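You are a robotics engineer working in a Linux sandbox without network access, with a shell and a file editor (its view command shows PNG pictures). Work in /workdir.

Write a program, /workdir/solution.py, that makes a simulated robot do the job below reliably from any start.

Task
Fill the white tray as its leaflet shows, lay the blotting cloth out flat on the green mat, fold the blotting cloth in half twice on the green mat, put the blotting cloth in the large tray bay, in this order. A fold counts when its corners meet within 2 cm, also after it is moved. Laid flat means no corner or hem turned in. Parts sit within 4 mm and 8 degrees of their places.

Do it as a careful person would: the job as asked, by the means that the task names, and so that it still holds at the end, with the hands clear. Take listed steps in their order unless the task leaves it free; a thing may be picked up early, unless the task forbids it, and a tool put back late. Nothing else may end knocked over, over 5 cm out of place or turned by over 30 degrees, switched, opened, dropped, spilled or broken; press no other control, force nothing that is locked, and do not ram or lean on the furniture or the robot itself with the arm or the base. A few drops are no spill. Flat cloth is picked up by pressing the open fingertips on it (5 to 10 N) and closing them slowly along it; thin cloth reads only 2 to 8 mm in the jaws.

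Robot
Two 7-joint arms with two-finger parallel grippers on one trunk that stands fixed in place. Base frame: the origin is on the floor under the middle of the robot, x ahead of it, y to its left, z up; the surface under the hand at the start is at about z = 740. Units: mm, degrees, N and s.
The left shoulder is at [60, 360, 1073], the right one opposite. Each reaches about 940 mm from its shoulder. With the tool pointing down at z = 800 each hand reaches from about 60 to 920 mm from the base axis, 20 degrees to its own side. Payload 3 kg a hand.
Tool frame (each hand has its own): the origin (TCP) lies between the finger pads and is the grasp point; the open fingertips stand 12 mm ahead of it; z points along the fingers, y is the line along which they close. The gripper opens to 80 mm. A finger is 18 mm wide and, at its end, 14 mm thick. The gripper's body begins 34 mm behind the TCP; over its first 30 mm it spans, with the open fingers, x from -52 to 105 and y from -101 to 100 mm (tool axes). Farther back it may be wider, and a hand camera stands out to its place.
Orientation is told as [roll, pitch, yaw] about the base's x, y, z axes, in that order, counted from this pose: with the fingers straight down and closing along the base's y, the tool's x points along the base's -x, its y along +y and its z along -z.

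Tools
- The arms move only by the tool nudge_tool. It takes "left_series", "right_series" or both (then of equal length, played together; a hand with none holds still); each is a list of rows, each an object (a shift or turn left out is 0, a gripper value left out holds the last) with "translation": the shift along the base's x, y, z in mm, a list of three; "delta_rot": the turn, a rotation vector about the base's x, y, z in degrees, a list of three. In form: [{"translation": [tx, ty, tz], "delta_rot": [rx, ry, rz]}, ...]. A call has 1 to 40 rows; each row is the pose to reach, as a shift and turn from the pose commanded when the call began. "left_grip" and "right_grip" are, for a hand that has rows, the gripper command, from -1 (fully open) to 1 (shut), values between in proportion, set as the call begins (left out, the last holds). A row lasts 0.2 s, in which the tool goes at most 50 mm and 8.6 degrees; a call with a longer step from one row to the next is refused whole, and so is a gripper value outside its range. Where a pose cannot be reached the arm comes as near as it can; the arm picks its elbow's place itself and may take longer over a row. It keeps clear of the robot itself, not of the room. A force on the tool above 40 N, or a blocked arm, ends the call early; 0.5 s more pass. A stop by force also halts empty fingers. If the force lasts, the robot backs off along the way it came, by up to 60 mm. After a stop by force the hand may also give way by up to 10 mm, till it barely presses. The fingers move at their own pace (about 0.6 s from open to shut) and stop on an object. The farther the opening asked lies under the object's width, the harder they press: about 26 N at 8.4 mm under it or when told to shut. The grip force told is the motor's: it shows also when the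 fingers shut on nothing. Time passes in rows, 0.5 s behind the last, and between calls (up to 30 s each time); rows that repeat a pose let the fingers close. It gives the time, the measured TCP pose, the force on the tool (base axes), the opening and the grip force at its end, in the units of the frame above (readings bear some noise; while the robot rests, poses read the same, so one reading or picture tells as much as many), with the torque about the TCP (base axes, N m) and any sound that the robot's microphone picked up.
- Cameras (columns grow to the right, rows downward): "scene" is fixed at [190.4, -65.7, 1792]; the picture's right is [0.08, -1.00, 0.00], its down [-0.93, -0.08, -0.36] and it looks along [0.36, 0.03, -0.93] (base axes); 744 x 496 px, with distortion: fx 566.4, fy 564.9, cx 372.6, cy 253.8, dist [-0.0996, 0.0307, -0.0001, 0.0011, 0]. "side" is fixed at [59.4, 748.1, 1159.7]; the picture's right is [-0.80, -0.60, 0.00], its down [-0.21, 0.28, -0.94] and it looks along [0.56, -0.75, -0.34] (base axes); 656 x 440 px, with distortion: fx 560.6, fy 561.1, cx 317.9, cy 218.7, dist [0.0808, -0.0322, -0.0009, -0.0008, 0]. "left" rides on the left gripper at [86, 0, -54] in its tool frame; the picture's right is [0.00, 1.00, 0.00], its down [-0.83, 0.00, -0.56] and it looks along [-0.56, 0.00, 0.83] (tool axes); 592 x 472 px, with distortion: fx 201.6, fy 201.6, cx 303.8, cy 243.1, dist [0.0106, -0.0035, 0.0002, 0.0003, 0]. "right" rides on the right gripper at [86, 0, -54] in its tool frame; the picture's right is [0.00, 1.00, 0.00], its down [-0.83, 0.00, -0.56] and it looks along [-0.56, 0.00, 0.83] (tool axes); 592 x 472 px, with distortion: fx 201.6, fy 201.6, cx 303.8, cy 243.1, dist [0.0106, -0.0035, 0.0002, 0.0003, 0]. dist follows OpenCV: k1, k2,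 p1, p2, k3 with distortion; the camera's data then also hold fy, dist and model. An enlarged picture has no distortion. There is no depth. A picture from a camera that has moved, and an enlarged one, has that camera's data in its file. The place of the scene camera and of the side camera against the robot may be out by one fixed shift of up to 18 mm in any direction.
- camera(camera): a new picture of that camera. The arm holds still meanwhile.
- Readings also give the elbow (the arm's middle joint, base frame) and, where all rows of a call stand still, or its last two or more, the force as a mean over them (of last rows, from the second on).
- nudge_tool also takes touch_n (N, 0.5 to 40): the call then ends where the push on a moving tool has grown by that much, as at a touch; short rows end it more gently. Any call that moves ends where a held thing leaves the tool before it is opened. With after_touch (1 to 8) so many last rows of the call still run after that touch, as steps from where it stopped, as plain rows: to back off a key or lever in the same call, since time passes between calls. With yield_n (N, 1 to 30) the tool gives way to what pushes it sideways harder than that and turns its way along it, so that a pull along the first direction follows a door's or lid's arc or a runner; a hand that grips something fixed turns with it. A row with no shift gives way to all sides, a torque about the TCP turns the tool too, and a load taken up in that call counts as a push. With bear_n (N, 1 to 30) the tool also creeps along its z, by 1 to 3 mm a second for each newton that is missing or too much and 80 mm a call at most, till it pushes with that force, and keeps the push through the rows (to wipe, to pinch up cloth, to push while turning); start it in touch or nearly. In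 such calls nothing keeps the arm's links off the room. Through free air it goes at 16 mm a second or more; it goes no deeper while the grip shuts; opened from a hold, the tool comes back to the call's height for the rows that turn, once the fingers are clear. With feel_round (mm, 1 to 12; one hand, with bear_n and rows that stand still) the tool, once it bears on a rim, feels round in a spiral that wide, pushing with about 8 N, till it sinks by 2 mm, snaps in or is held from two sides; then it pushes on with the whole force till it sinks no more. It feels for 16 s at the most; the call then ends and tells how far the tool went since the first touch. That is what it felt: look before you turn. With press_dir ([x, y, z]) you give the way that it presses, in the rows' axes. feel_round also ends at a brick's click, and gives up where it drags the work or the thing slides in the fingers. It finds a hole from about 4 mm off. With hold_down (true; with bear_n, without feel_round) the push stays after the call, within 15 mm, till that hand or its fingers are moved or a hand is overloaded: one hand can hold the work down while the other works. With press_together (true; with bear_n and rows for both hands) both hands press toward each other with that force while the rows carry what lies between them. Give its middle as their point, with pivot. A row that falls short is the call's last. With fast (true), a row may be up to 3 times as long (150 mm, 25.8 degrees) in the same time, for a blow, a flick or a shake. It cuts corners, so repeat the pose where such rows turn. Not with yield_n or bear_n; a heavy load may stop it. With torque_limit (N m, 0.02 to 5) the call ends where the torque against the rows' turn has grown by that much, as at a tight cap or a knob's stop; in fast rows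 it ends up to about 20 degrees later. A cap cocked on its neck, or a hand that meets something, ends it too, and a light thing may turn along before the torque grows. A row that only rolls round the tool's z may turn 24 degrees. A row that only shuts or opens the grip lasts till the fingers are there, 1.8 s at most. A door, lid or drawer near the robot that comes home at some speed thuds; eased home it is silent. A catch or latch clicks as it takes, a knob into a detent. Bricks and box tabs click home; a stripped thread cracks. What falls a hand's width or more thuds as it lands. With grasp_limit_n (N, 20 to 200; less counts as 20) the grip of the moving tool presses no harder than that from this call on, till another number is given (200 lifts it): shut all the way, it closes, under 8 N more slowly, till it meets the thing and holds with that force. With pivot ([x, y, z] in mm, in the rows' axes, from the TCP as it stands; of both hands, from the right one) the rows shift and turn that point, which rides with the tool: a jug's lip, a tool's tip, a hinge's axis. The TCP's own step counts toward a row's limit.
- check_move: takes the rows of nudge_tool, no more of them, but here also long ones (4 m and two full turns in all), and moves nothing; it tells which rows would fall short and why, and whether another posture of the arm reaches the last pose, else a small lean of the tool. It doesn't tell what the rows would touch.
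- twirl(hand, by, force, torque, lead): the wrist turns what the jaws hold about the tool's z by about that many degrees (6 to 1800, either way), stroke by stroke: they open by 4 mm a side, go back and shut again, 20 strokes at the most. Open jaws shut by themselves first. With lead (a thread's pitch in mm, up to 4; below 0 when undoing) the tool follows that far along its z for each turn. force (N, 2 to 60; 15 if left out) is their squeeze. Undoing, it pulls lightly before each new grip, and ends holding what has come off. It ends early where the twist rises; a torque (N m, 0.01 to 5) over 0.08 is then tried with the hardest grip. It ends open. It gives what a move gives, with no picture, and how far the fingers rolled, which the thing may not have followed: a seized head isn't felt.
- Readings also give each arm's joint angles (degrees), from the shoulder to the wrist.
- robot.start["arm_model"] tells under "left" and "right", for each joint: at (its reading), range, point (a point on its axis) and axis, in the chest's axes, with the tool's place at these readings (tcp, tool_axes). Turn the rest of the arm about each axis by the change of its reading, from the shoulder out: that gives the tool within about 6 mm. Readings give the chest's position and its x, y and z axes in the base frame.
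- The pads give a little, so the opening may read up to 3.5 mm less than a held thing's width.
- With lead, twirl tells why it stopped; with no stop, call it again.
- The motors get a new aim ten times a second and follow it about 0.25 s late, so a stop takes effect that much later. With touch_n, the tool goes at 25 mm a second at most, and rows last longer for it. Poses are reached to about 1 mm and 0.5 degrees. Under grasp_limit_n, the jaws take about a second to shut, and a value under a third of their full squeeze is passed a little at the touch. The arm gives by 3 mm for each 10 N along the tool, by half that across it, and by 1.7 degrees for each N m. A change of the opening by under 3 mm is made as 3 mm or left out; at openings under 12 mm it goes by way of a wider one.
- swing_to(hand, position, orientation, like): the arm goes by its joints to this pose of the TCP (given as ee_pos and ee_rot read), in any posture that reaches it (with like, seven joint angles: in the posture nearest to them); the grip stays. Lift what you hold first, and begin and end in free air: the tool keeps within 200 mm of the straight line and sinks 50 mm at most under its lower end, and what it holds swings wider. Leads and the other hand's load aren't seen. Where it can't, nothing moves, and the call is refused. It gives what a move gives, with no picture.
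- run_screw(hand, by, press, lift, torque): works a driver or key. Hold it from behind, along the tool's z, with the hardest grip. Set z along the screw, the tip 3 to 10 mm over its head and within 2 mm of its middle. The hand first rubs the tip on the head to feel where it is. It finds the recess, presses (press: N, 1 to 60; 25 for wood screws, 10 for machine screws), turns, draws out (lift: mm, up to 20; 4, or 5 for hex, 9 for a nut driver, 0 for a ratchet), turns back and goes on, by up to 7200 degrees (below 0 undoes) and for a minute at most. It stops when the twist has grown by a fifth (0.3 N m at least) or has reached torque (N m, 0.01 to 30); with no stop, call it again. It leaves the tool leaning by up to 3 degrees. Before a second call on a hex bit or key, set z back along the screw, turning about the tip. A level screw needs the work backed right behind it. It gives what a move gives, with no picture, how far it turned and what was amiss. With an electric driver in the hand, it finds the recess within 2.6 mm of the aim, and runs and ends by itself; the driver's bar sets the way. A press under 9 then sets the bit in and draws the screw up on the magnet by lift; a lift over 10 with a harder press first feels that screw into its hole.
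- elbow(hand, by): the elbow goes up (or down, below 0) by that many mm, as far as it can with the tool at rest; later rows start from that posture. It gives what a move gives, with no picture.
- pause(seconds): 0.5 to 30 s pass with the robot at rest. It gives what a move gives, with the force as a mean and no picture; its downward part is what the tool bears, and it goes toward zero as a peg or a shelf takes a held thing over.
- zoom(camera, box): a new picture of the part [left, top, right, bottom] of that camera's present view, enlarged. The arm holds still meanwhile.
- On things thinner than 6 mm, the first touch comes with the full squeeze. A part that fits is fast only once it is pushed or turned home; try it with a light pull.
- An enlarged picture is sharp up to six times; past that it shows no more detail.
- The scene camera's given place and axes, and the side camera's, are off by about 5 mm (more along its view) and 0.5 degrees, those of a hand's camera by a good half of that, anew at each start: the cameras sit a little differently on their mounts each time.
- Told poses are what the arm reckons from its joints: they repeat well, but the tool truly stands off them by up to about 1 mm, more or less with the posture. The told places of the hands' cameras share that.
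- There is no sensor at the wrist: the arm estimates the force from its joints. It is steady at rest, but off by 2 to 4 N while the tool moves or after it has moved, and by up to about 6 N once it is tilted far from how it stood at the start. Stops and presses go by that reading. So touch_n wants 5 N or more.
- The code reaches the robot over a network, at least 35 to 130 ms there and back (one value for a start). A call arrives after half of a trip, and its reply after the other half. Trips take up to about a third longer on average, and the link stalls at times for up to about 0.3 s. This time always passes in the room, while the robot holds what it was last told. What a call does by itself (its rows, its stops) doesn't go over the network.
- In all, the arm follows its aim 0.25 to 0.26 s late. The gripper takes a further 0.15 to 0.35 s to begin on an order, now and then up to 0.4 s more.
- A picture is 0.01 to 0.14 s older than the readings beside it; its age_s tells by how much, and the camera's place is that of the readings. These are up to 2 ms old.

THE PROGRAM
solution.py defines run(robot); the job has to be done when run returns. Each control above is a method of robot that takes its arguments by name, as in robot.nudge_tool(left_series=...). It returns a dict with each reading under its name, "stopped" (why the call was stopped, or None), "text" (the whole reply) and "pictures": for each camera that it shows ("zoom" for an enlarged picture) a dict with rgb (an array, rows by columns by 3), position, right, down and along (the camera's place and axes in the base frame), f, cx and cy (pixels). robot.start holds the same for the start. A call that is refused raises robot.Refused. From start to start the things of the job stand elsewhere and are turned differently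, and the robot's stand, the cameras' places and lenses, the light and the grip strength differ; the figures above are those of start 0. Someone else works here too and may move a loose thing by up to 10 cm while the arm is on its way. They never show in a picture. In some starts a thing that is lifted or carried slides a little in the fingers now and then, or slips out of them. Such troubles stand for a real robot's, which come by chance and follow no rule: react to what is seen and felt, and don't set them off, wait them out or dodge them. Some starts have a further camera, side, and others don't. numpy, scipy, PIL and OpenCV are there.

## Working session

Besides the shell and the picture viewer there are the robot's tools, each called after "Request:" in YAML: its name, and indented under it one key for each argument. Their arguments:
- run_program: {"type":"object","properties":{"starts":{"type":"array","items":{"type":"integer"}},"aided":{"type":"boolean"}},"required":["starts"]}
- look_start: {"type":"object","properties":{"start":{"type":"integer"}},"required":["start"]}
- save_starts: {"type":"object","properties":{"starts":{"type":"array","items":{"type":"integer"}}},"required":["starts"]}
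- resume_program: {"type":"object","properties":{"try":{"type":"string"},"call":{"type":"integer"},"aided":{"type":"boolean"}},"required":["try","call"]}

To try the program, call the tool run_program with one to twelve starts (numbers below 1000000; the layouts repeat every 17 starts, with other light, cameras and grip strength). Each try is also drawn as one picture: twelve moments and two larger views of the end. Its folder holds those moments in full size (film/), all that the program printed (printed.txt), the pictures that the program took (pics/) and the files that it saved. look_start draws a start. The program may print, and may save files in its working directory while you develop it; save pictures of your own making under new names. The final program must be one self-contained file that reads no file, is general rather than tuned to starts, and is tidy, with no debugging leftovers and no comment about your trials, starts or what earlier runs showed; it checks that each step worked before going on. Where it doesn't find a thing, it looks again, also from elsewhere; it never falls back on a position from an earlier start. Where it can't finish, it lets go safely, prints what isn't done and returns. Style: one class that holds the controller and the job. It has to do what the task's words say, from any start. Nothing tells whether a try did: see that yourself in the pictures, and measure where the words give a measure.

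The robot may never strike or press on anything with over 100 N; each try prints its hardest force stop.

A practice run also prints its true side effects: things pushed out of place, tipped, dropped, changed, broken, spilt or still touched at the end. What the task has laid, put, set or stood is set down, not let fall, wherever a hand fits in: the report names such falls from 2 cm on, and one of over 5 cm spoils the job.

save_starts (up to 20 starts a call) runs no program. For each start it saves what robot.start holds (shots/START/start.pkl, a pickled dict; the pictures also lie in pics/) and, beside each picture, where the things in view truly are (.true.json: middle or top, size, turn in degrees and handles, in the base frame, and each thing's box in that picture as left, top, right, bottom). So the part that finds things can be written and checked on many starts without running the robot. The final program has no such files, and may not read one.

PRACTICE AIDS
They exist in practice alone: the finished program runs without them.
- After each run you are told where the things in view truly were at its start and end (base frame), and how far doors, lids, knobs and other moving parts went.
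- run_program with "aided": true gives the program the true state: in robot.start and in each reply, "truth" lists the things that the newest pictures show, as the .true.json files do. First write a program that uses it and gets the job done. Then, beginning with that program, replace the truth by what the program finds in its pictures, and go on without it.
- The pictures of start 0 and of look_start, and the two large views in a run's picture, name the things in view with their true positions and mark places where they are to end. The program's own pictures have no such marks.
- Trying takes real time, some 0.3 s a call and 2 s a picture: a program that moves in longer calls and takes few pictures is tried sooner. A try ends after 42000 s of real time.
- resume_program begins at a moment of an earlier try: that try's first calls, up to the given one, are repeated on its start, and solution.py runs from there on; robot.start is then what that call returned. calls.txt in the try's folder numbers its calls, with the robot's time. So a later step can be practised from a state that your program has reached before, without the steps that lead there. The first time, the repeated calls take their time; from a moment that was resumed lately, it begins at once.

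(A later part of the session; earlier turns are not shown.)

Request:
run_program:
  starts: [0,1,2,3,5,7,9,10,12,13,14,15]
  aided: true

```text
start 0: the program ran to its end; ended at 397 s after 223 calls; force stops 2, the hardest at 40 N; side effects: none; picture: runs/072_start0/film.png
truly, at the start (base frame, mm): build-up tray middle [523.0, 42.0, 752.0], turned 110.0 degrees; welled mixing plate middle [729.0, 245.0, 747.0], turned 1.0 degrees; rinsing cup middle [709.0, 353.0, 765.0], turned -118.0 degrees; build-up brush middle [740.0, 14.0, 763.0], turned -89.0 degrees; blotting cloth middle [522.0, 296.0, 742.0], its own corners [[376.0, 333.0, 741.0], [398.0, 206.0, 741.0], [655.0, 198.0, 741.0], [606.0, 227.0, 752.0]], 59% lying open; green mat top [555.0, -255.0, 740.0], turned -90.0 degrees; large tray bay top [472.0, 24.0, 744.0], turned 110.0 degrees; premolar section middle [800.0, -103.0, 762.0], turned -90.0 degrees; premolar die middle [800.0, -144.0, 760.0], turned -90.0 degrees; wooden brush rest middle [739.0, 27.0, 752.0], turned -89.0 degrees; incisor section middle [801.0, -186.0, 763.0], turned -90.0 degrees; molar die middle [800.0, -228.0, 760.0], turned -90.0 degrees; double molar section middle [845.0, -102.0, 762.0], turned -90.0 degrees; canine die middle [845.0, -144.0, 760.0], turned -90.0 degrees; single molar section middle [845.0, -186.0, 762.0], turned -90.0 degrees
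truly, at the end (base frame, mm): build-up tray middle [522.0, 31.0, 752.0], turned 110.0 degrees; welled mixing plate middle [729.0, 245.0, 747.0], turned 1.0 degrees; rinsing cup middle [709.0, 353.0, 765.0], turned -118.0 degrees; build-up brush middle [740.0, 14.0, 763.0], turned -89.0 degrees; blotting cloth middle [470.0, 9.0, 748.0], its own corners [[428.0, -77.0, 748.0], [425.0, -71.0, 745.0], [421.0, -71.0, 751.0], [421.0, -74.0, 745.0]], 27% lying open; green mat top [555.0, -255.0, 740.0], turned -90.0 degrees; large tray bay top [471.0, 12.0, 744.0], turned 110.0 degrees
S 1 0.98 1.006 [98,92,88,93] z 747.0
S 2 [2,5,2] [-3,-5,4] [279,137,278,134]
lv 1 S 3 GAP 7 [[1,5,1],[-3,3,2],[-1,6,4]] [137,133,138,142] 755.0
a [17,-5],[23,7],[22,8],[24,22] S again GAP 8 [[-1,-2,2],[-3,0,1],[-2,3,7]] [138,129,139,143] 758.0
b [17,-1],[25,9],[20,8],[24,18] S again GAP 9 [[0,-6,3],[-4,0,1],[-4,2,6]] [140,125,139,143] 757.0
STOP ['take_corner', 'put_away'] t at 40 N (t STOP ['take_corner', 'put_away'] t at 40 N (t c [17,-1],[28,9],[24,7],[25,17] S 4 GAP 10 [[3,-6,3],[-4,-3,0],[-4,0,6]] [136,131,139,142] 761.0

start 1: the program ran to its end; ended at 421 s after 223 calls; force stops 0; side effects: none; picture: runs/072_start1/film.png
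truly, at the start (base frame, mm): build-up tray middle [572.0, -49.0, 752.0], turned -157.0 degrees; welled mixing plate middle [748.0, 207.0, 747.0], turned -87.0 degrees; rinsing cup middle [746.0, 304.0, 765.0], turned 85.0 degrees; build-up brush middle [816.0, 158.0, 744.0], turned 83.0 degrees; blotting cloth middle [567.0, 256.0, 742.0], its own corners [[418.0, 282.0, 741.0], [450.0, 156.0, 741.0], [707.0, 168.0, 741.0], [656.0, 193.0, 752.0]], 60% lying open; green mat top [605.0, -305.0, 740.0], turned -90.0 degrees; large tray bay top [593.0, -99.0, 744.0], turned -157.0 degrees; premolar section middle [850.0, -153.0, 762.0], turned -90.0 degrees; premolar die middle [850.0, -194.0, 760.0], turned -90.0 degrees; incisor section middle [851.0, -236.0, 763.0], turned -90.0 degrees; molar die middle [850.0, -278.0, 760.0], turned -90.0 degrees; double molar section middle [895.0, -152.0, 762.0], turned -90.0 degrees; canine die middle [895.0, -194.0, 760.0], turned -90.0 degrees; single molar section middle [895.0, -236.0, 762.0], turned -90.0 degrees; wooden brush rest middle [781.0, 74.0, 752.0], turned -101.0 degrees; die rack middle [895.0, -215.0, 753.0], turned -90.0 degrees
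truly, at the end (base frame, mm): build-up tray middle [584.0, -17.0, 752.0], turned -172.0 degrees; welled mixing plate middle [748.0, 207.0, 747.0], turned -87.0 degrees; rinsing cup middle [746.0, 304.0, 765.0], turned 85.0 degrees; build-up brush middle [816.0, 158.0, 744.0], turned 83.0 degrees; blotting cloth middle [589.0, -68.0, 748.0], its own corners [[529.0, -148.0, 752.0], [522.0, -133.0, 745.0], [525.0, -130.0, 754.0], [522.0, -132.0, 745.0]], 26% lying open; green mat top [605.0, -305.0, 740.0], turned -90.0 degrees; large tray bay top [592.0, -70.0, 744.0], turned -172.0 degrees
S 1 0.99 1.001 [101,92,92,88] z 746.0
S 2 [-1,4,1] [-3,-5,3] [277,134,278,134]
lv -1 S 3 GAP 8 [[-1,4,0],[-3,5,2],[3,7,3]] [134,134,139,139] 755.0
b [17,-1],[27,12],[19,10],[8,14] S again GAP 16 [[0,-7,1],[0,3,3],[8,5,8]] [139,133,136,140] 753.0
c [16,1],[26,18],[20,11],[21,26] S again GAP 16 [[3,-9,5],[-2,5,0],[2,6,9]] [144,123,137,140] 758.0
d [14,-4],[29,2],[18,-3],[21,9] S 4 GAP 19 [[7,-15,7],[0,1,0],[3,3,9]] [146,124,136,140] 761.0

start 2: the program ran to its end; ended at 194 s after 86 calls; force stops 1, the hardest at 40 N; side effects: none; picture: runs/072_start2/film.png
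truly, at the start (base frame, mm): build-up tray middle [582.0, -47.0, 752.0], turned 15.0 degrees; welled mixing plate middle [757.0, 234.0, 747.0], turned -91.0 degrees; rinsing cup middle [817.0, 324.0, 765.0], turned -179.0 degrees; build-up brush middle [823.0, 192.0, 744.0], turned -97.0 degrees; blotting cloth middle [572.0, 246.0, 742.0], its own corners [[426.0, 283.0, 741.0], [448.0, 156.0, 741.0], [705.0, 148.0, 741.0], [656.0, 177.0, 752.0]], 59% lying open; green mat top [605.0, -305.0, 740.0], turned -90.0 degrees; large tray bay top [568.0, 5.0, 744.0], turned 15.0 degrees; incisor section middle [851.0, -236.0, 763.0], turned -90.0 degrees; premolar die middle [850.0, -194.0, 760.0], turned -90.0 degrees; molar die middle [850.0, -278.0, 760.0], turned -90.0 degrees; premolar section middle [850.0, -153.0, 762.0], turned -90.0 degrees; single molar section middle [895.0, -236.0, 762.0], turned -90.0 degrees; canine die middle [895.0, -194.0, 760.0], turned -90.0 degrees; canine section middle [895.0, -278.0, 763.0], turned -90.0 degrees; double molar section middle [895.0, -152.0, 762.0], turned -90.0 degrees; die rack middle [895.0, -215.0, 753.0], turned -90.0 degrees
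truly, at the end (base frame, mm): build-up tray middle [583.0, -30.0, 752.0], turned 1.0 degrees; welled mixing plate middle [757.0, 234.0, 747.0], turned -91.0 degrees; rinsing cup middle [817.0, 324.0, 765.0], turned -179.0 degrees; build-up brush middle [823.0, 192.0, 744.0], turned -97.0 degrees; blotting cloth middle [586.0, -376.0, 741.0], its own corners [[475.0, -531.0, 741.0], [745.0, -492.0, 741.0], [691.0, -216.0, 741.0], [427.0, -271.0, 745.0]], 99% lying open; green mat top [605.0, -305.0, 740.0], turned -90.0 degrees; large tray bay top [583.0, 24.0, 744.0], turned 1.0 degrees
STOP ['draw_hem', 'lay_out'] t at 40 N (t S 0 0.99 1.009 [99,95,92,80] z 748.0

start 3: the program ran to its end; ended at 410 s after 221 calls; force stops 0; side effects: none; picture: runs/072_start3/film.png
truly, at the start (base frame, mm): build-up tray middle [418.0, -139.0, 752.0], turned 174.0 degrees; welled mixing plate middle [666.0, 179.0, 747.0], turned 90.0 degrees; rinsing cup middle [685.0, 291.0, 765.0], turned 95.0 degrees; build-up brush middle [669.0, 133.0, 759.0], turned 117.0 degrees; blotting cloth middle [404.0, 193.0, 743.0], its own corners [[260.0, 232.0, 741.0], [279.0, 105.0, 741.0], [535.0, 93.0, 741.0], [487.0, 123.0, 752.0]], 59% lying open; green mat top [455.0, -355.0, 740.0], turned -90.0 degrees; large tray bay top [413.0, -193.0, 744.0], turned 174.0 degrees; wooden brush rest middle [645.0, -23.0, 752.0], turned -90.0 degrees; premolar section middle [700.0, -203.0, 762.0], turned -90.0 degrees; premolar die middle [700.0, -244.0, 760.0], turned -90.0 degrees; incisor section middle [701.0, -286.0, 763.0], turned -90.0 degrees; molar die middle [700.0, -328.0, 760.0], turned -90.0 degrees; double molar section middle [745.0, -202.0,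 762.0], turned -90.0 degrees; canine die middle [745.0, -244.0, 760.0], turned -90.0 degrees; single molar section middle [745.0, -286.0, 762.0], turned -90.0 degrees; build-up tray leaflet middle [865.0, 75.0, 873.0], turned -96.0 degrees
truly, at the end (base frame, mm): build-up tray middle [419.0, -95.0, 752.0], turned 180.0 degrees; welled mixing plate middle [666.0, 179.0, 747.0], turned 90.0 degrees; rinsing cup middle [685.0, 291.0, 765.0], turned 95.0 degrees; build-up brush middle [669.0, 133.0, 759.0], turned 117.0 degrees; blotting cloth middle [418.0, -145.0, 749.0], its own corners [[345.0, -215.0, 748.0], [347.0, -198.0, 745.0], [350.0, -202.0, 752.0], [345.0, -203.0, 746.0]], 26% lying open; green mat top [455.0, -355.0, 740.0], turned -90.0 degrees; large tray bay top [418.0, -149.0, 744.0], turned 180.0 degrees; ball nut middle [535.0, -727.0, 752.0], turned -90.0 degrees; ball nut middle [535.0, -593.0, 752.0], turned -90.0 degrees; joint cover middle [602.0, -727.0, 747.0], turned -90.0 degrees; joint cover middle [602.0, -593.0, 747.0], turned -90.0 degrees
S 1 0.98 0.997 [98,93,85,99] z 747.0
S 2 [1,0,1] [-16,-10,1] [267,137,279,136]
lv -16 S 3 GAP 13 [[1,0,1],[-3,-1,2],[10,-2,3]] [136,135,137,140] 760.0
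d [13,1],[27,9],[28,10],[21,16] S again GAP 16 [[2,-15,4],[-2,-5,1],[7,-5,6]] [148,130,136,139] 761.0
a [7,0],[24,3],[15,2],[17,19] S again GAP 14 [[-6,-13,2],[-4,-2,1],[0,-1,7]] [150,118,136,140] 766.0
b [6,1],[25,12],[14,9],[16,19] S 4 GAP 17 [[-2,-17,3],[-2,-5,1],[3,-4,7]] [152,118,138,137] 769.0

start 5: the program ran to its end; ended at 403 s after 211 calls; force stops 0; side effects: none; picture: runs/072_start5/film.png
truly, at the start (base frame, mm): build-up tray middle [523.0, -11.0, 752.0], turned 85.0 degrees; welled mixing plate middle [746.0, 240.0, 747.0], turned -90.0 degrees; rinsing cup middle [715.0, 365.0, 765.0], turned -61.0 degrees; build-up brush middle [758.0, 158.0, 753.0], turned -81.0 degrees; blotting cloth middle [522.0, 296.0, 742.0], its own corners [[376.0, 333.0, 741.0], [398.0, 206.0, 741.0], [655.0, 198.0, 741.0], [606.0, 227.0, 752.0]], 59% lying open; green mat top [555.0, -255.0, 740.0], turned -90.0 degrees; large tray bay top [470.0, -6.0, 744.0], turned 85.0 degrees; premolar section middle [800.0, -103.0, 762.0], turned -90.0 degrees; premolar die middle [800.0, -144.0, 760.0], turned -90.0 degrees; build-up tray leaflet middle [894.0, 176.0, 873.0], turned -88.0 degrees; wooden brush rest middle [745.0, 77.0, 752.0], turned -90.0 degrees; incisor section middle [801.0, -186.0, 763.0], turned -90.0 degrees; molar die middle [800.0, -228.0, 760.0], turned -90.0 degrees; double molar section middle [845.0, -102.0, 762.0], turned -90.0 degrees; canine die middle [845.0, -144.0, 760.0], turned -90.0 degrees; single molar section middle [845.0, -186.0, 762.0], turned -90.0 degrees
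truly, at the end (base frame, mm): build-up tray middle [552.0, 73.0, 752.0], turned 86.0 degrees; welled mixing plate middle [746.0, 240.0, 747.0], turned -90.0 degrees; rinsing cup middle [715.0, 365.0, 765.0], turned -61.0 degrees; build-up brush middle [758.0, 158.0, 753.0], turned -81.0 degrees; blotting cloth middle [494.0, 71.0, 752.0], its own corners [[423.0, 10.0, 748.0], [465.0, 34.0, 744.0], [423.0, 13.0, 755.0], [424.0, 11.0, 748.0]], 25% lying open; green mat top [555.0, -255.0, 740.0], turned -90.0 degrees; large tray bay top [498.0, 77.0, 744.0], turned 86.0 degrees
S 1 0.99 1.012 [103,92,92,90] z 748.0
S 2 [0,4,1] [-1,-7,5] [280,135,278,135]
lv -7 S 3 GAP 8 [[-1,4,0],[-4,6,1],[-2,7,2]] [138,131,138,140] 755.0
e [19,8],[18,25],[14,22],[11,28] S again GAP 26 [[-22,7,12],[-19,7,13],[-17,7,14]] [127,137,139,139] 762.0
rim 0.66 0.0
a [0,-12],[18,19],[20,15],[23,22] S again GAP 43 [[-39,-17,7],[-38,-15,8],[-38,-13,13]] [131,114,141,139] 768.0
c [-15,-8],[18,17],[16,7],[25,21] S 4 GAP 49 [[-42,-24,4],[-41,-23,4],[-42,-21,11]] [130,119,135,139] 771.0

start 7: the program ran to its end; ended at 426 s after 226 calls; force stops 0; side effects: none; picture: runs/072_start7/film.png
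truly, at the start (base frame, mm): build-up tray middle [591.0, -134.0, 752.0], turned -156.0 degrees; welled mixing plate middle [820.0, 153.0, 747.0], turned 34.0 degrees; rinsing cup middle [709.0, 309.0, 765.0], turned 28.0 degrees; build-up brush middle [838.0, -40.0, 763.0], turned -116.0 degrees; blotting cloth middle [555.0, 192.0, 743.0], its own corners [[409.0, 230.0, 741.0], [431.0, 101.0, 741.0], [688.0, 95.0, 741.0], [638.0, 123.0, 753.0]], 59% lying open; green mat top [605.0, -355.0, 740.0], turned -90.0 degrees; large tray bay top [614.0, -183.0, 744.0], turned -156.0 degrees; premolar die middle [850.0, -244.0, 760.0], turned -90.0 degrees; premolar section middle [850.0, -203.0, 762.0], turned -90.0 degrees; incisor section middle [851.0, -286.0, 763.0], turned -90.0 degrees; molar die middle [850.0, -328.0, 760.0], turned -90.0 degrees; canine die middle [895.0, -244.0, 760.0], turned -90.0 degrees; double molar section middle [895.0, -202.0, 762.0], turned -90.0 degrees; single molar section middle [895.0, -286.0, 762.0], turned -90.0 degrees; die rack middle [895.0, -265.0, 753.0], turned -90.0 degrees; canine section middle [895.0, -328.0, 763.0], turned -90.0 degrees
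truly, at the end (base frame, mm): build-up tray middle [592.0, -92.0, 752.0], turned -175.0 degrees; welled mixing plate middle [820.0, 153.0, 747.0], turned 34.0 degrees; rinsing cup middle [709.0, 309.0, 765.0], turned 28.0 degrees; build-up brush middle [838.0, -40.0, 763.0], turned -116.0 degrees; blotting cloth middle [593.0, -151.0, 748.0], its own corners [[531.0, -231.0, 753.0], [526.0, -216.0, 745.0], [534.0, -217.0, 754.0], [526.0, -215.0, 747.0]], 26% lying open; green mat top [605.0, -355.0, 740.0], turned -90.0 degrees; large tray bay top [596.0, -146.0, 744.0], turned -175.0 degrees
S 1 0.98 1.021 [99,93,88,88] z 746.0
S 2 [1,0,1] [-15,-12,1] [270,137,277,139]
lv 1 S 3 GAP 11 [[1,1,1],[-1,3,5],[10,2,5]] [139,135,137,138] 761.0
b [12,1],[21,23],[22,15],[13,17] S again GAP 14 [[1,-9,10],[2,-3,8],[12,-4,7]] [144,134,137,139] 759.0
d [12,-4],[31,2],[22,1],[18,8] S again GAP 14 [[0,-13,6],[-1,-1,5],[8,-4,7]] [147,131,137,139] 760.0
e [19,1],[29,12],[20,17],[21,20] S 4 GAP 18 [[5,-15,8],[0,1,2],[8,-1,9]] [148,127,136,137] 763.0

start 9: the program ran to its end; ended at 434 s after 231 calls; force stops 0; side effects: none; picture: runs/072_start9/film.png
truly, at the start (base frame, mm): build-up tray middle [577.0, -73.0, 752.0], turned -14.0 degrees; welled mixing plate middle [812.0, 237.0, 747.0], turned -107.0 degrees; rinsing cup middle [778.0, 344.0, 765.0], turned -141.0 degrees; build-up brush middle [847.0, 148.0, 744.0], turned 91.0 degrees; blotting cloth middle [562.0, 254.0, 742.0], its own corners [[421.0, 309.0, 741.0], [428.0, 179.0, 741.0], [682.0, 142.0, 741.0], [638.0, 176.0, 752.0]], 59% lying open; green mat top [605.0, -305.0, 740.0], turned -90.0 degrees; large tray bay top [591.0, -20.0, 744.0], turned -14.0 degrees; premolar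 section middle [850.0, -153.0, 762.0], turned -90.0 degrees; premolar die middle [850.0, -194.0, 760.0], turned -90.0 degrees; incisor section middle [851.0, -236.0, 763.0], turned -90.0 degrees; molar die middle [850.0, -278.0, 760.0], turned -90.0 degrees; wooden brush rest middle [795.0, 27.0, 752.0], turned -90.0 degrees; double molar section middle [895.0, -152.0, 762.0], turned -90.0 degrees; canine die middle [895.0, -194.0, 760.0], turned -90.0 degrees; single molar section middle [895.0, -236.0, 762.0], turned -90.0 degrees; die rack middle [895.0, -215.0, 753.0], turned -90.0 degrees
truly, at the end (base frame, mm): build-up tray middle [577.0, -33.0, 752.0], turned 0.0 degrees; welled mixing plate middle [812.0, 237.0, 747.0], turned -107.0 degrees; rinsing cup middle [778.0, 344.0, 765.0], turned -141.0 degrees; build-up brush middle [847.0, 148.0, 744.0], turned 91.0 degrees; blotting cloth middle [574.0, 17.0, 750.0], its own corners [[507.0, -60.0, 748.0], [540.0, -44.0, 745.0], [507.0, -44.0, 755.0], [508.0, -48.0, 750.0]], 25% lying open; green mat top [605.0, -305.0, 740.0], turned -90.0 degrees; large tray bay top [577.0, 21.0, 744.0], turned 0.0 degrees
S 1 0.98 1.008 [101,92,92,87] z 747.0
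S 2 [-2,4,0] [-2,-5,2] [279,133,277,132]
lv 2 S 3 GAP 8 [[-2,5,0],[-3,4,4],[-1,6,5]] [137,134,136,139] 756.0
c [24,9],[24,17],[22,21],[20,30] S again GAP 11 [[-2,-3,5],[0,3,5],[2,7,6]] [136,135,135,140] 757.0
e [19,19],[31,18],[23,25],[21,33] S again GAP 13 [[-5,-4,3],[-1,5,4],[1,6,8]] [136,138,136,140] 756.0
d [22,4],[31,1],[27,10],[28,21] S 4 GAP 37 [[-33,-16,3],[-32,-4,5],[-33,0,10]] [140,131,133,138] 764.0

start 10: the program ran to its end; ended at 409 s after 221 calls; force stops 0; side effects: none; picture: runs/072_start10/film.png
truly, at the start (base frame, mm): build-up tray middle [529.0, -44.0, 752.0], turned 89.0 degrees; welled mixing plate middle [750.0, 101.0, 747.0], turned -105.0 degrees; rinsing cup middle [703.0, 217.0, 765.0], turned 73.0 degrees; build-up brush middle [779.0, 215.0, 744.0], turned 101.0 degrees; blotting cloth middle [522.0, 196.0, 742.0], its own corners [[376.0, 233.0, 741.0], [398.0, 106.0, 741.0], [655.0, 98.0, 741.0], [606.0, 127.0, 752.0]], 59% lying open; green mat top [555.0, -355.0, 740.0], turned -90.0 degrees; large tray bay top [475.0, -43.0, 744.0], turned 89.0 degrees; premolar section middle [800.0, -203.0, 762.0], turned -90.0 degrees; premolar die middle [800.0, -244.0, 760.0], turned -90.0 degrees; wooden brush rest middle [745.0, -23.0, 752.0], turned -90.0 degrees; incisor section middle [801.0, -286.0, 763.0], turned -90.0 degrees; molar die middle [800.0, -328.0, 760.0], turned -90.0 degrees
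truly, at the end (base frame, mm): build-up tray middle [516.0, -63.0, 752.0], turned 89.0 degrees; welled mixing plate middle [750.0, 101.0, 747.0], turned -105.0 degrees; rinsing cup middle [703.0, 217.0, 765.0], turned 73.0 degrees; build-up brush middle [779.0, 215.0, 744.0], turned 101.0 degrees; blotting cloth middle [461.0, -62.0, 748.0], its own corners [[388.0, -130.0, 751.0], [388.0, -123.0, 745.0], [385.0, -111.0, 750.0], [385.0, -114.0, 746.0]], 27% lying open; green mat top [555.0, -355.0, 740.0], turned -90.0 degrees; large tray bay top [462.0, -62.0, 744.0], turned 89.0 degrees
S 1 0.97 0.993 [95,93,88,104] z 753.0
S 2 [1,0,1] [-5,-2,0] [270,139,278,139]
lv 5 S 3 GAP 10 [[1,1,1],[-3,1,4],[1,7,7]] [138,137,138,141] 757.0
d [13,-1],[26,12],[24,9],[16,15] S again GAP 16 [[2,-8,5],[-1,1,2],[1,8,6]] [146,130,137,142] 757.0
c [11,0],[24,9],[16,5],[15,11] S again GAP 17 [[1,-11,5],[-1,1,1],[0,6,5]] [146,130,138,140] 757.0
e [14,0],[25,12],[16,8],[15,9] S 4 GAP 19 [[0,-7,6],[-3,9,1],[-3,12,5]] [143,132,134,139] 761.0

start 12: the program ran to its end; ended at 412 s after 220 calls; force stops 0; side effects: none; picture: runs/072_start12/film.png
truly, at the start (base frame, mm): build-up tray middle [508.0, 62.0, 752.0], turned 163.0 degrees; welled mixing plate middle [711.0, 270.0, 747.0], turned 176.0 degrees; rinsing cup middle [763.0, 403.0, 765.0], turned -57.0 degrees; build-up brush middle [771.0, 117.0, 763.0], turned -108.0 degrees; blotting cloth middle [500.0, 361.0, 743.0], its own corners [[359.0, 408.0, 741.0], [371.0, 277.0, 741.0], [625.0, 253.0, 741.0], [578.0, 286.0, 752.0]], 60% lying open; green mat top [555.0, -205.0, 740.0], turned -90.0 degrees; large tray bay top [492.0, 10.0, 744.0], turned 163.0 degrees; incisor section middle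 [801.0, -136.0, 763.0], turned -90.0 degrees; premolar die middle [800.0, -94.0, 760.0], turned -90.0 degrees; molar die middle [800.0, -178.0, 760.0], turned -90.0 degrees; premolar section middle [800.0, -53.0, 762.0], turned -90.0 degrees; single molar section middle [845.0, -136.0, 762.0], turned -90.0 degrees; canine die middle [845.0, -94.0, 760.0], turned -90.0 degrees; canine section middle [845.0, -178.0, 763.0], turned -90.0 degrees; double molar section middle [845.0, -52.0, 762.0], turned -90.0 degrees; die rack middle [845.0, -115.0, 753.0], turned -90.0 degrees
truly, at the end (base frame, mm): build-up tray middle [509.0, 81.0, 752.0], turned 173.0 degrees; welled mixing plate middle [711.0, 270.0, 747.0], turned 176.0 degrees; rinsing cup middle [763.0, 403.0, 765.0], turned -57.0 degrees; build-up brush middle [771.0, 117.0, 763.0], turned -108.0 degrees; blotting cloth middle [500.0, 31.0, 750.0], its own corners [[416.0, -23.0, 746.0], [417.0, -9.0, 745.0], [421.0, -12.0, 751.0], [419.0, -13.0, 747.0]], 25% lying open; green mat top [555.0, -205.0, 740.0], turned -90.0 degrees; large tray bay top [502.0, 27.0, 744.0], turned 173.0 degrees
S 1 1.0 1.018 [98,92,90,92] z 746.0
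S 2 [1,4,2] [-3,-8,3] [281,136,279,134]
lv -1 S 3 GAP 8 [[1,4,1],[4,4,2],[5,5,3]] [137,139,136,140] 756.0
a [14,-3],[20,0],[16,6],[19,15] S again GAP 14 [[-3,-5,1],[1,2,2],[3,6,7]] [141,138,138,139] 754.0
e [18,2],[26,3],[18,8],[20,17] S again GAP 14 [[-3,-6,1],[1,4,2],[4,5,6]] [140,136,138,138] 755.0
b [14,-1],[27,1],[16,6],[18,13] S 4 GAP 14 [[-1,-14,1],[2,-4,2],[4,-3,6]] [121,135,138,138] 770.0

start 13: the program ran to its end; ended at 413 s after 224 calls; force stops 1, the hardest at 40 N; side effects: none; picture: runs/072_start13/film.png
truly, at the start (base frame, mm): build-up tray middle [472.0, 48.0, 752.0], turned 28.0 degrees; welled mixing plate middle [705.0, 303.0, 747.0], turned -78.0 degrees; rinsing cup middle [669.0, 415.0, 765.0], turned -75.0 degrees; build-up brush middle [733.0, 176.0, 744.0], turned 84.0 degrees; blotting cloth middle [481.0, 355.0, 742.0], its own corners [[337.0, 399.0, 741.0], [354.0, 270.0, 741.0], [610.0, 251.0, 741.0], [562.0, 282.0, 752.0]], 60% lying open; green mat top [505.0, -205.0, 740.0], turned -90.0 degrees; large tray bay top [447.0, 95.0, 744.0], turned 28.0 degrees; wooden brush rest middle [695.0, 127.0, 752.0], turned -90.0 degrees; build-up tray leaflet middle [870.0, 233.0, 873.0], turned -91.0 degrees
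truly, at the end (base frame, mm): build-up tray middle [473.0, 71.0, 752.0], turned 9.0 degrees; welled mixing plate middle [705.0, 303.0, 747.0], turned -78.0 degrees; rinsing cup middle [669.0, 415.0, 765.0], turned -75.0 degrees; build-up brush middle [733.0, 176.0, 744.0], turned 84.0 degrees; blotting cloth middle [460.0, 127.0, 748.0], its own corners [[411.0, 41.0, 749.0], [409.0, 51.0, 745.0], [405.0, 53.0, 752.0], [404.0, 52.0, 745.0]], 26% lying open; green mat top [505.0, -205.0, 740.0], turned -90.0 degrees; large tray bay top [464.0, 125.0, 744.0], turned 9.0 degrees; ball nut middle [585.0, -577.0, 752.0], turned -90.0 degrees
S 1 0.99 1.006 [98,90,90,92] z 748.0
S 2 [1,4,1] [-2,-6,6] [279,135,276,134]
lv -9 S 3 GAP 7 [[1,5,1],[-3,5,2],[-1,6,4]] [137,132,136,140] 754.0
b [23,1],[29,16],[24,13],[19,25] S again GAP 11 [[0,-7,5],[0,-2,4],[4,-1,10]] [141,132,138,140] 756.0
a [15,-5],[29,4],[22,6],[22,18] S again GAP 14 [[-1,-10,4],[-4,3,0],[-3,4,7]] [144,135,127,139] 757.0
STOP ['take_corner', 'put_away'] t at 40 N (t d [14,-6],[29,-2],[20,1],[25,13] S 4 GAP 14 [[2,-10,4],[-5,1,0],[-4,2,7]] [144,121,140,139] 762.0

start 14: the program ran to its end; ended at 392 s after 206 calls; force stops 0; side effects: none; picture: runs/072_start14/film.png
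truly, at the start (base frame, mm): build-up tray middle [515.0, -18.0, 752.0], turned -90.0 degrees; welled mixing plate middle [719.0, 164.0, 747.0], turned -109.0 degrees; rinsing cup middle [754.0, 265.0, 765.0], turned 149.0 degrees; build-up brush middle [743.0, -4.0, 763.0], turned -84.0 degrees; blotting cloth middle [537.0, 209.0, 743.0], its own corners [[391.0, 241.0, 741.0], [417.0, 114.0, 741.0], [672.0, 116.0, 741.0], [624.0, 144.0, 752.0]], 60% lying open; green mat top [555.0, -355.0, 740.0], turned -90.0 degrees; large tray bay top [569.0, -18.0, 744.0], turned -90.0 degrees; premolar die middle [800.0, -244.0, 760.0], turned -90.0 degrees; incisor section middle [801.0, -286.0, 763.0], turned -90.0 degrees; premolar section middle [800.0, -203.0, 762.0], turned -90.0 degrees; molar die middle [800.0, -328.0, 760.0], turned -90.0 degrees; single molar section middle [845.0, -286.0, 762.0], turned -90.0 degrees; canine die middle [845.0, -244.0, 760.0], turned -90.0 degrees; double molar section middle [845.0, -202.0, 762.0], turned -90.0 degrees; canine section middle [845.0, -328.0, 763.0], turned -90.0 degrees; die rack middle [845.0, -265.0, 753.0], turned -90.0 degrees
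truly, at the end (base frame, mm): build-up tray middle [515.0, -18.0, 752.0], turned -90.0 degrees; welled mixing plate middle [719.0, 164.0, 747.0], turned -109.0 degrees; rinsing cup middle [754.0, 265.0, 765.0], turned 149.0 degrees; build-up brush middle [743.0, -4.0, 763.0], turned -84.0 degrees; blotting cloth middle [562.0, -24.0, 749.0], its own corners [[494.0, -89.0, 745.0], [515.0, -85.0, 745.0], [500.0, -91.0, 760.0], [500.0, -90.0, 745.0]], 25% lying open; green mat top [555.0, -355.0, 740.0], turned -90.0 degrees; large tray bay top [569.0, -18.0, 744.0], turned -90.0 degrees
S 1 0.99 1.0 [102,92,93,93] z 746.0
S 2 [2,0,1] [-5,-8,1] [274,137,278,132]
lv 3 S 3 GAP 10 [[1,1,1],[-9,3,0],[-6,3,7]] [132,137,137,142] 756.0
c [12,3],[16,6],[22,16],[20,28] S again GAP 31 [[-1,-31,0],[-7,-27,9],[-9,-25,12]] [138,134,138,142] 757.0
b [5,0],[16,2],[15,8],[21,22] S again GAP 28 [[-24,-13,0],[-19,-15,0],[-19,-15,15]] [137,132,136,141] 756.0
e [13,0],[29,6],[20,12],[26,29] S 4 GAP 22 [[-21,-4,0],[-15,-5,0],[-15,-6,15]] [132,141,131,142] 760.0

start 15: the program ran to its end; ended at 397 s after 217 calls; force stops 0; side effects: none; picture: runs/072_start15/film.png
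truly, at the start (base frame, mm): build-up tray middle [574.0, -115.0, 752.0], turned 2.0 degrees; welled mixing plate middle [762.0, 104.0, 753.0], turned 171.0 degrees; rinsing cup middle [727.0, 219.0, 765.0], turned -79.0 degrees; build-up brush middle [784.0, 53.0, 745.0], turned 76.0 degrees; blotting cloth middle [504.0, 161.0, 743.0], its own corners [[359.0, 203.0, 741.0], [377.0, 74.0, 741.0], [633.0, 59.0, 741.0], [585.0, 90.0, 753.0]], 60% lying open; green mat top [555.0, -405.0, 740.0], turned -90.0 degrees; large tray bay top [572.0, -61.0, 744.0], turned 2.0 degrees; premolar die middle [800.0, -294.0, 760.0], turned -90.0 degrees; incisor section middle [801.0, -336.0, 763.0], turned -90.0 degrees; premolar section middle [800.0, -252.0, 762.0], turned -90.0 degrees; molar die middle [800.0, -378.0, 760.0], turned -90.0 degrees; single molar section middle [845.0, -336.0, 762.0], turned -90.0 degrees; canine die middle [845.0, -294.0, 760.0], turned -90.0 degrees; double molar section middle [845.0, -252.0, 762.0], turned -90.0 degrees; canine section middle [845.0, -378.0, 763.0], turned -90.0 degrees; wooden brush rest middle [739.0, -85.0, 752.0], turned -95.0 degrees
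truly, at the end (base frame, mm): build-up tray middle [574.0, -115.0, 752.0], turned 2.0 degrees; welled mixing plate middle [762.0, 104.0, 753.0], turned 171.0 degrees; rinsing cup middle [727.0, 219.0, 765.0], turned -79.0 degrees; build-up brush middle [784.0, 53.0, 745.0], turned 76.0 degrees; blotting cloth middle [570.0, -62.0, 748.0], its own corners [[500.0, -134.0, 745.0], [503.0, -127.0, 745.0], [506.0, -128.0, 753.0], [503.0, -128.0, 747.0]], 26% lying open; green mat top [555.0, -405.0, 740.0], turned -90.0 degrees; large tray bay top [572.0, -61.0, 744.0], turned 2.0 degrees
S 1 0.99 1.013 [99,93,92,87] z 745.0
S 2 [-2,3,0] [-6,-9,2] [282,134,277,130]
lv 20 lv 11 S 3 GAP 7 [[-3,3,0],[-6,4,2],[0,3,2]] [135,136,137,139] 756.0
d [18,-6],[30,8],[25,10],[24,17] S again GAP 11 [[-5,-3,2],[-2,3,2],[3,3,7]] [139,134,139,141] 761.0
c [21,-1],[31,2],[24,8],[28,23] S again GAP 12 [[-4,-6,1],[0,-2,2],[3,-1,10]] [139,133,138,140] 758.0
a [13,-2],[26,-3],[20,7],[25,19] S 4 GAP 12 [[-3,-7,0],[0,-1,2],[3,-1,8]] [141,132,138,140] 763.0
```

```bash
cd /workdir
for s in 14 5 0 1 10; do echo "== $s"; head -7 runs/072_start$s/sub.txt | tr -d ' ' | cut -c1-110; done; echo; tail -7 runs/072_start9/sub.txt | tr -d ' '; python3 - <<'E'
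import glob,cv2,numpy as np
ims=[]
for s,k in ((0,2),(13,2),(14,2),(5,2),(9,4),(1,2)):
    fs=sorted(glob.glob(f'runs/072_start{s}/pics/*.png')); sc=[i for i,f in enumerate(fs) if f.endswith('scene.png') and fs[i-1].endswith('zoom.png')]
    r=[f for f in fs[sc[k]:sc[k+1]] if f.endswith('right.png')]
    row=[]
    for f in r[1:7]:
        im=cv2.imread(f)[205:355,190:420].astype('f'); im=np.clip(im*200/np.percentile(im[...,1],90),0,255).astype('u1'); row.append(cv2.resize(im,None,fx=1.3,fy=1.3,interpolation=cv2.INTER_CUBIC))
    cv2.putText(row[0],str(s),(3,18),0,.7,(0,0,255),2); ims.append(np.hstack(row))
cv2.imwrite('/tmp/a.png',np.vstack(ims))
E
```

```text
== 14
c80[[21,-6,-2],[20,-6,-1],[26,3,-2],[24,1,4]]1.180.0[-0.8,0.7,4.7]
c64[[20,-8,-2],[20,-8,1],[24,1,1],[22,-5,7]]1.164.1[-0.5,-1.2,4.3]
c48[[18,-3,7],[18,-2,8],[20,2,13],[22,0,14]]1.048.4[0.4,-1.1,4.4]
c32[[10,-3,4],[14,-3,6],[17,1,16],[21,0,15]]1.528.4[-1.4,-1.3,2.4]
c16[[11,-1,3],[15,-4,10],[16,-1,23],[19,-3,27]]1.214.8[-1.6,0.6,6.6]
csh[[12,-1,3],[16,-1,5],[21,1,16],[20,9,28]]0.54.1[-0.7,-0.2,1.7]
cup[[12,-1,3],[16,-1,6],[22,1,16],[20,9,28]]250.04.1[0.1,0.7,0.4]
== 5
e80[[23,-2,2],[20,1,2],[21,5,3],[19,4,4]]-0.179.5[-0.5,0.9,2.4]
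e64[[23,-3,2],[21,1,2],[21,4,3],[18,1,4]]-0.163.4[-1.9,-0.8,2.7]
e48[[25,-1,2],[23,-1,7],[20,5,9],[17,3,13]]-0.048.5[-1.7,0.7,6.7]
e32[[22,-2,12],[15,0,23],[15,7,21],[16,7,22]]-0.031.7[-1.6,-0.2,3.2]
e16[[17,5,12],[10,-2,26],[12,3,27],[15,3,31]]-0.013.5[0.0,0.0,2.2]
esh[[23,5,12],[17,1,25],[14,7,22],[11,10,28]]-0.04.3[-0.2,-0.4,3.0]
eup[[19,8,8],[18,1,25],[14,7,22],[11,11,28]]249.14.3[0.5,-1.4,-2.8]
== 0
a80[[25,-3,-6],[21,0,-5],[25,1,-5],[22,2,-3]]0.279.8[-0.8,0.2,3.2]
a64[[25,-3,-6],[21,-1,-4],[25,2,-4],[20,-5,-2]]0.263.8[-0.5,0.4,3.8]
a48[[24,0,-6],[22,1,-3],[23,6,-2],[22,2,5]]0.147.9[0.5,-0.1,3.1]
a32[[20,1,1],[20,1,2],[24,5,8],[24,2,11]]0.130.4[0.2,1.7,3.0]
a16[[18,0,0],[21,0,7],[22,2,12],[24,1,17]]0.016.0[-1.6,0.8,2.5]
ash[[17,0,-4],[22,0,8],[22,8,8],[24,-3,22]]0.04.6[-1.0,-0.6,3.1]
aup[[17,0,-5],[23,0,7],[22,7,8],[24,-4,22]]249.44.6[0.6,-3.2,-1.8]
== 1
b80[[25,-2,-1],[23,2,-1],[24,4,1],[18,1,3]]0.079.5[-0.2,0.4,1.4]
b64[[25,-3,-1],[23,-3,0],[23,1,0],[17,-3,3]]0.063.8[-0.4,0.4,1.5]
b48[[23,-1,-1],[23,-1,2],[21,4,3],[14,-3,4]]0.047.8[-0.3,0.3,1.4]
b32[[22,3,-1],[22,3,7],[19,4,11],[12,-6,12]]0.032.0[-0.3,0.3,1.5]
b16[[18,3,2],[22,2,3],[18,0,19],[8,-6,13]]0.016.5[-0.3,0.3,1.4]
bsh[[17,0,-2],[27,-1,11],[19,-4,10],[8,-1,13]]0.13.8[-0.3,0.5,1.9]
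bup[[17,1,-1],[27,0,12],[19,-3,10],[8,0,14]]250.13.8[-0.4,0.6,-0.7]
== 10
d80[[23,-1,-7],[22,-1,-6],[25,2,-3],[20,5,3]]1.279.9[-0.4,2.1,5.4]
d64[[23,-3,-7],[22,-4,-5],[25,1,-1],[21,1,5]]0.964.1[-1.1,1.0,4.9]
d48[[20,1,3],[24,0,4],[25,3,11],[21,1,14]]1.148.2[0.8,-0.1,3.4]
d32[[17,9,4],[23,-1,8],[23,2,13],[22,2,14]]-0.129.9[0.6,-0.4,-0.9]
d16[[14,4,2],[24,-6,10],[24,-1,15],[23,2,18]]0.315.8[-0.6,0.0,-0.6]
dsh[[13,0,-1],[26,-2,13],[24,4,10],[16,12,15]]0.44.3[-0.6,-0.1,-0.2]
dup[[13,0,-1],[26,-2,12],[24,4,9],[16,12,15]]249.94.3[-1.6,0.2,-2.0]

d80[[27,-3,-6],[34,-3,-5],[25,2,-2],[24,2,3]]-0.380.0[0.7,0.5,2.2]
d64[[27,-3,-6],[34,-3,-4],[26,2,-1],[24,0,6]]-0.464.0[-1.3,0.6,2.8]
d48[[26,-1,4],[36,-1,8],[27,2,11],[26,1,16]]-0.347.1[-2.0,-0.2,3.4]
d32[[19,-6,2],[35,-5,4],[27,-1,10],[27,0,16]]-0.131.2[-1.8,0.9,3.3]
d16[[20,-5,2],[34,-5,2],[25,-1,11],[28,0,18]]-0.216.2[-0.3,-0.3,2.6]
dsh[[22,0,4],[31,-10,1],[27,-2,10],[28,5,21]]-0.24.6[0.1,2.1,2.4]
dup[[22,-1,4],[31,-9,1],[27,-1,10],[28,5,21]]248.74.5[0.7,1.7,-1.8]
```

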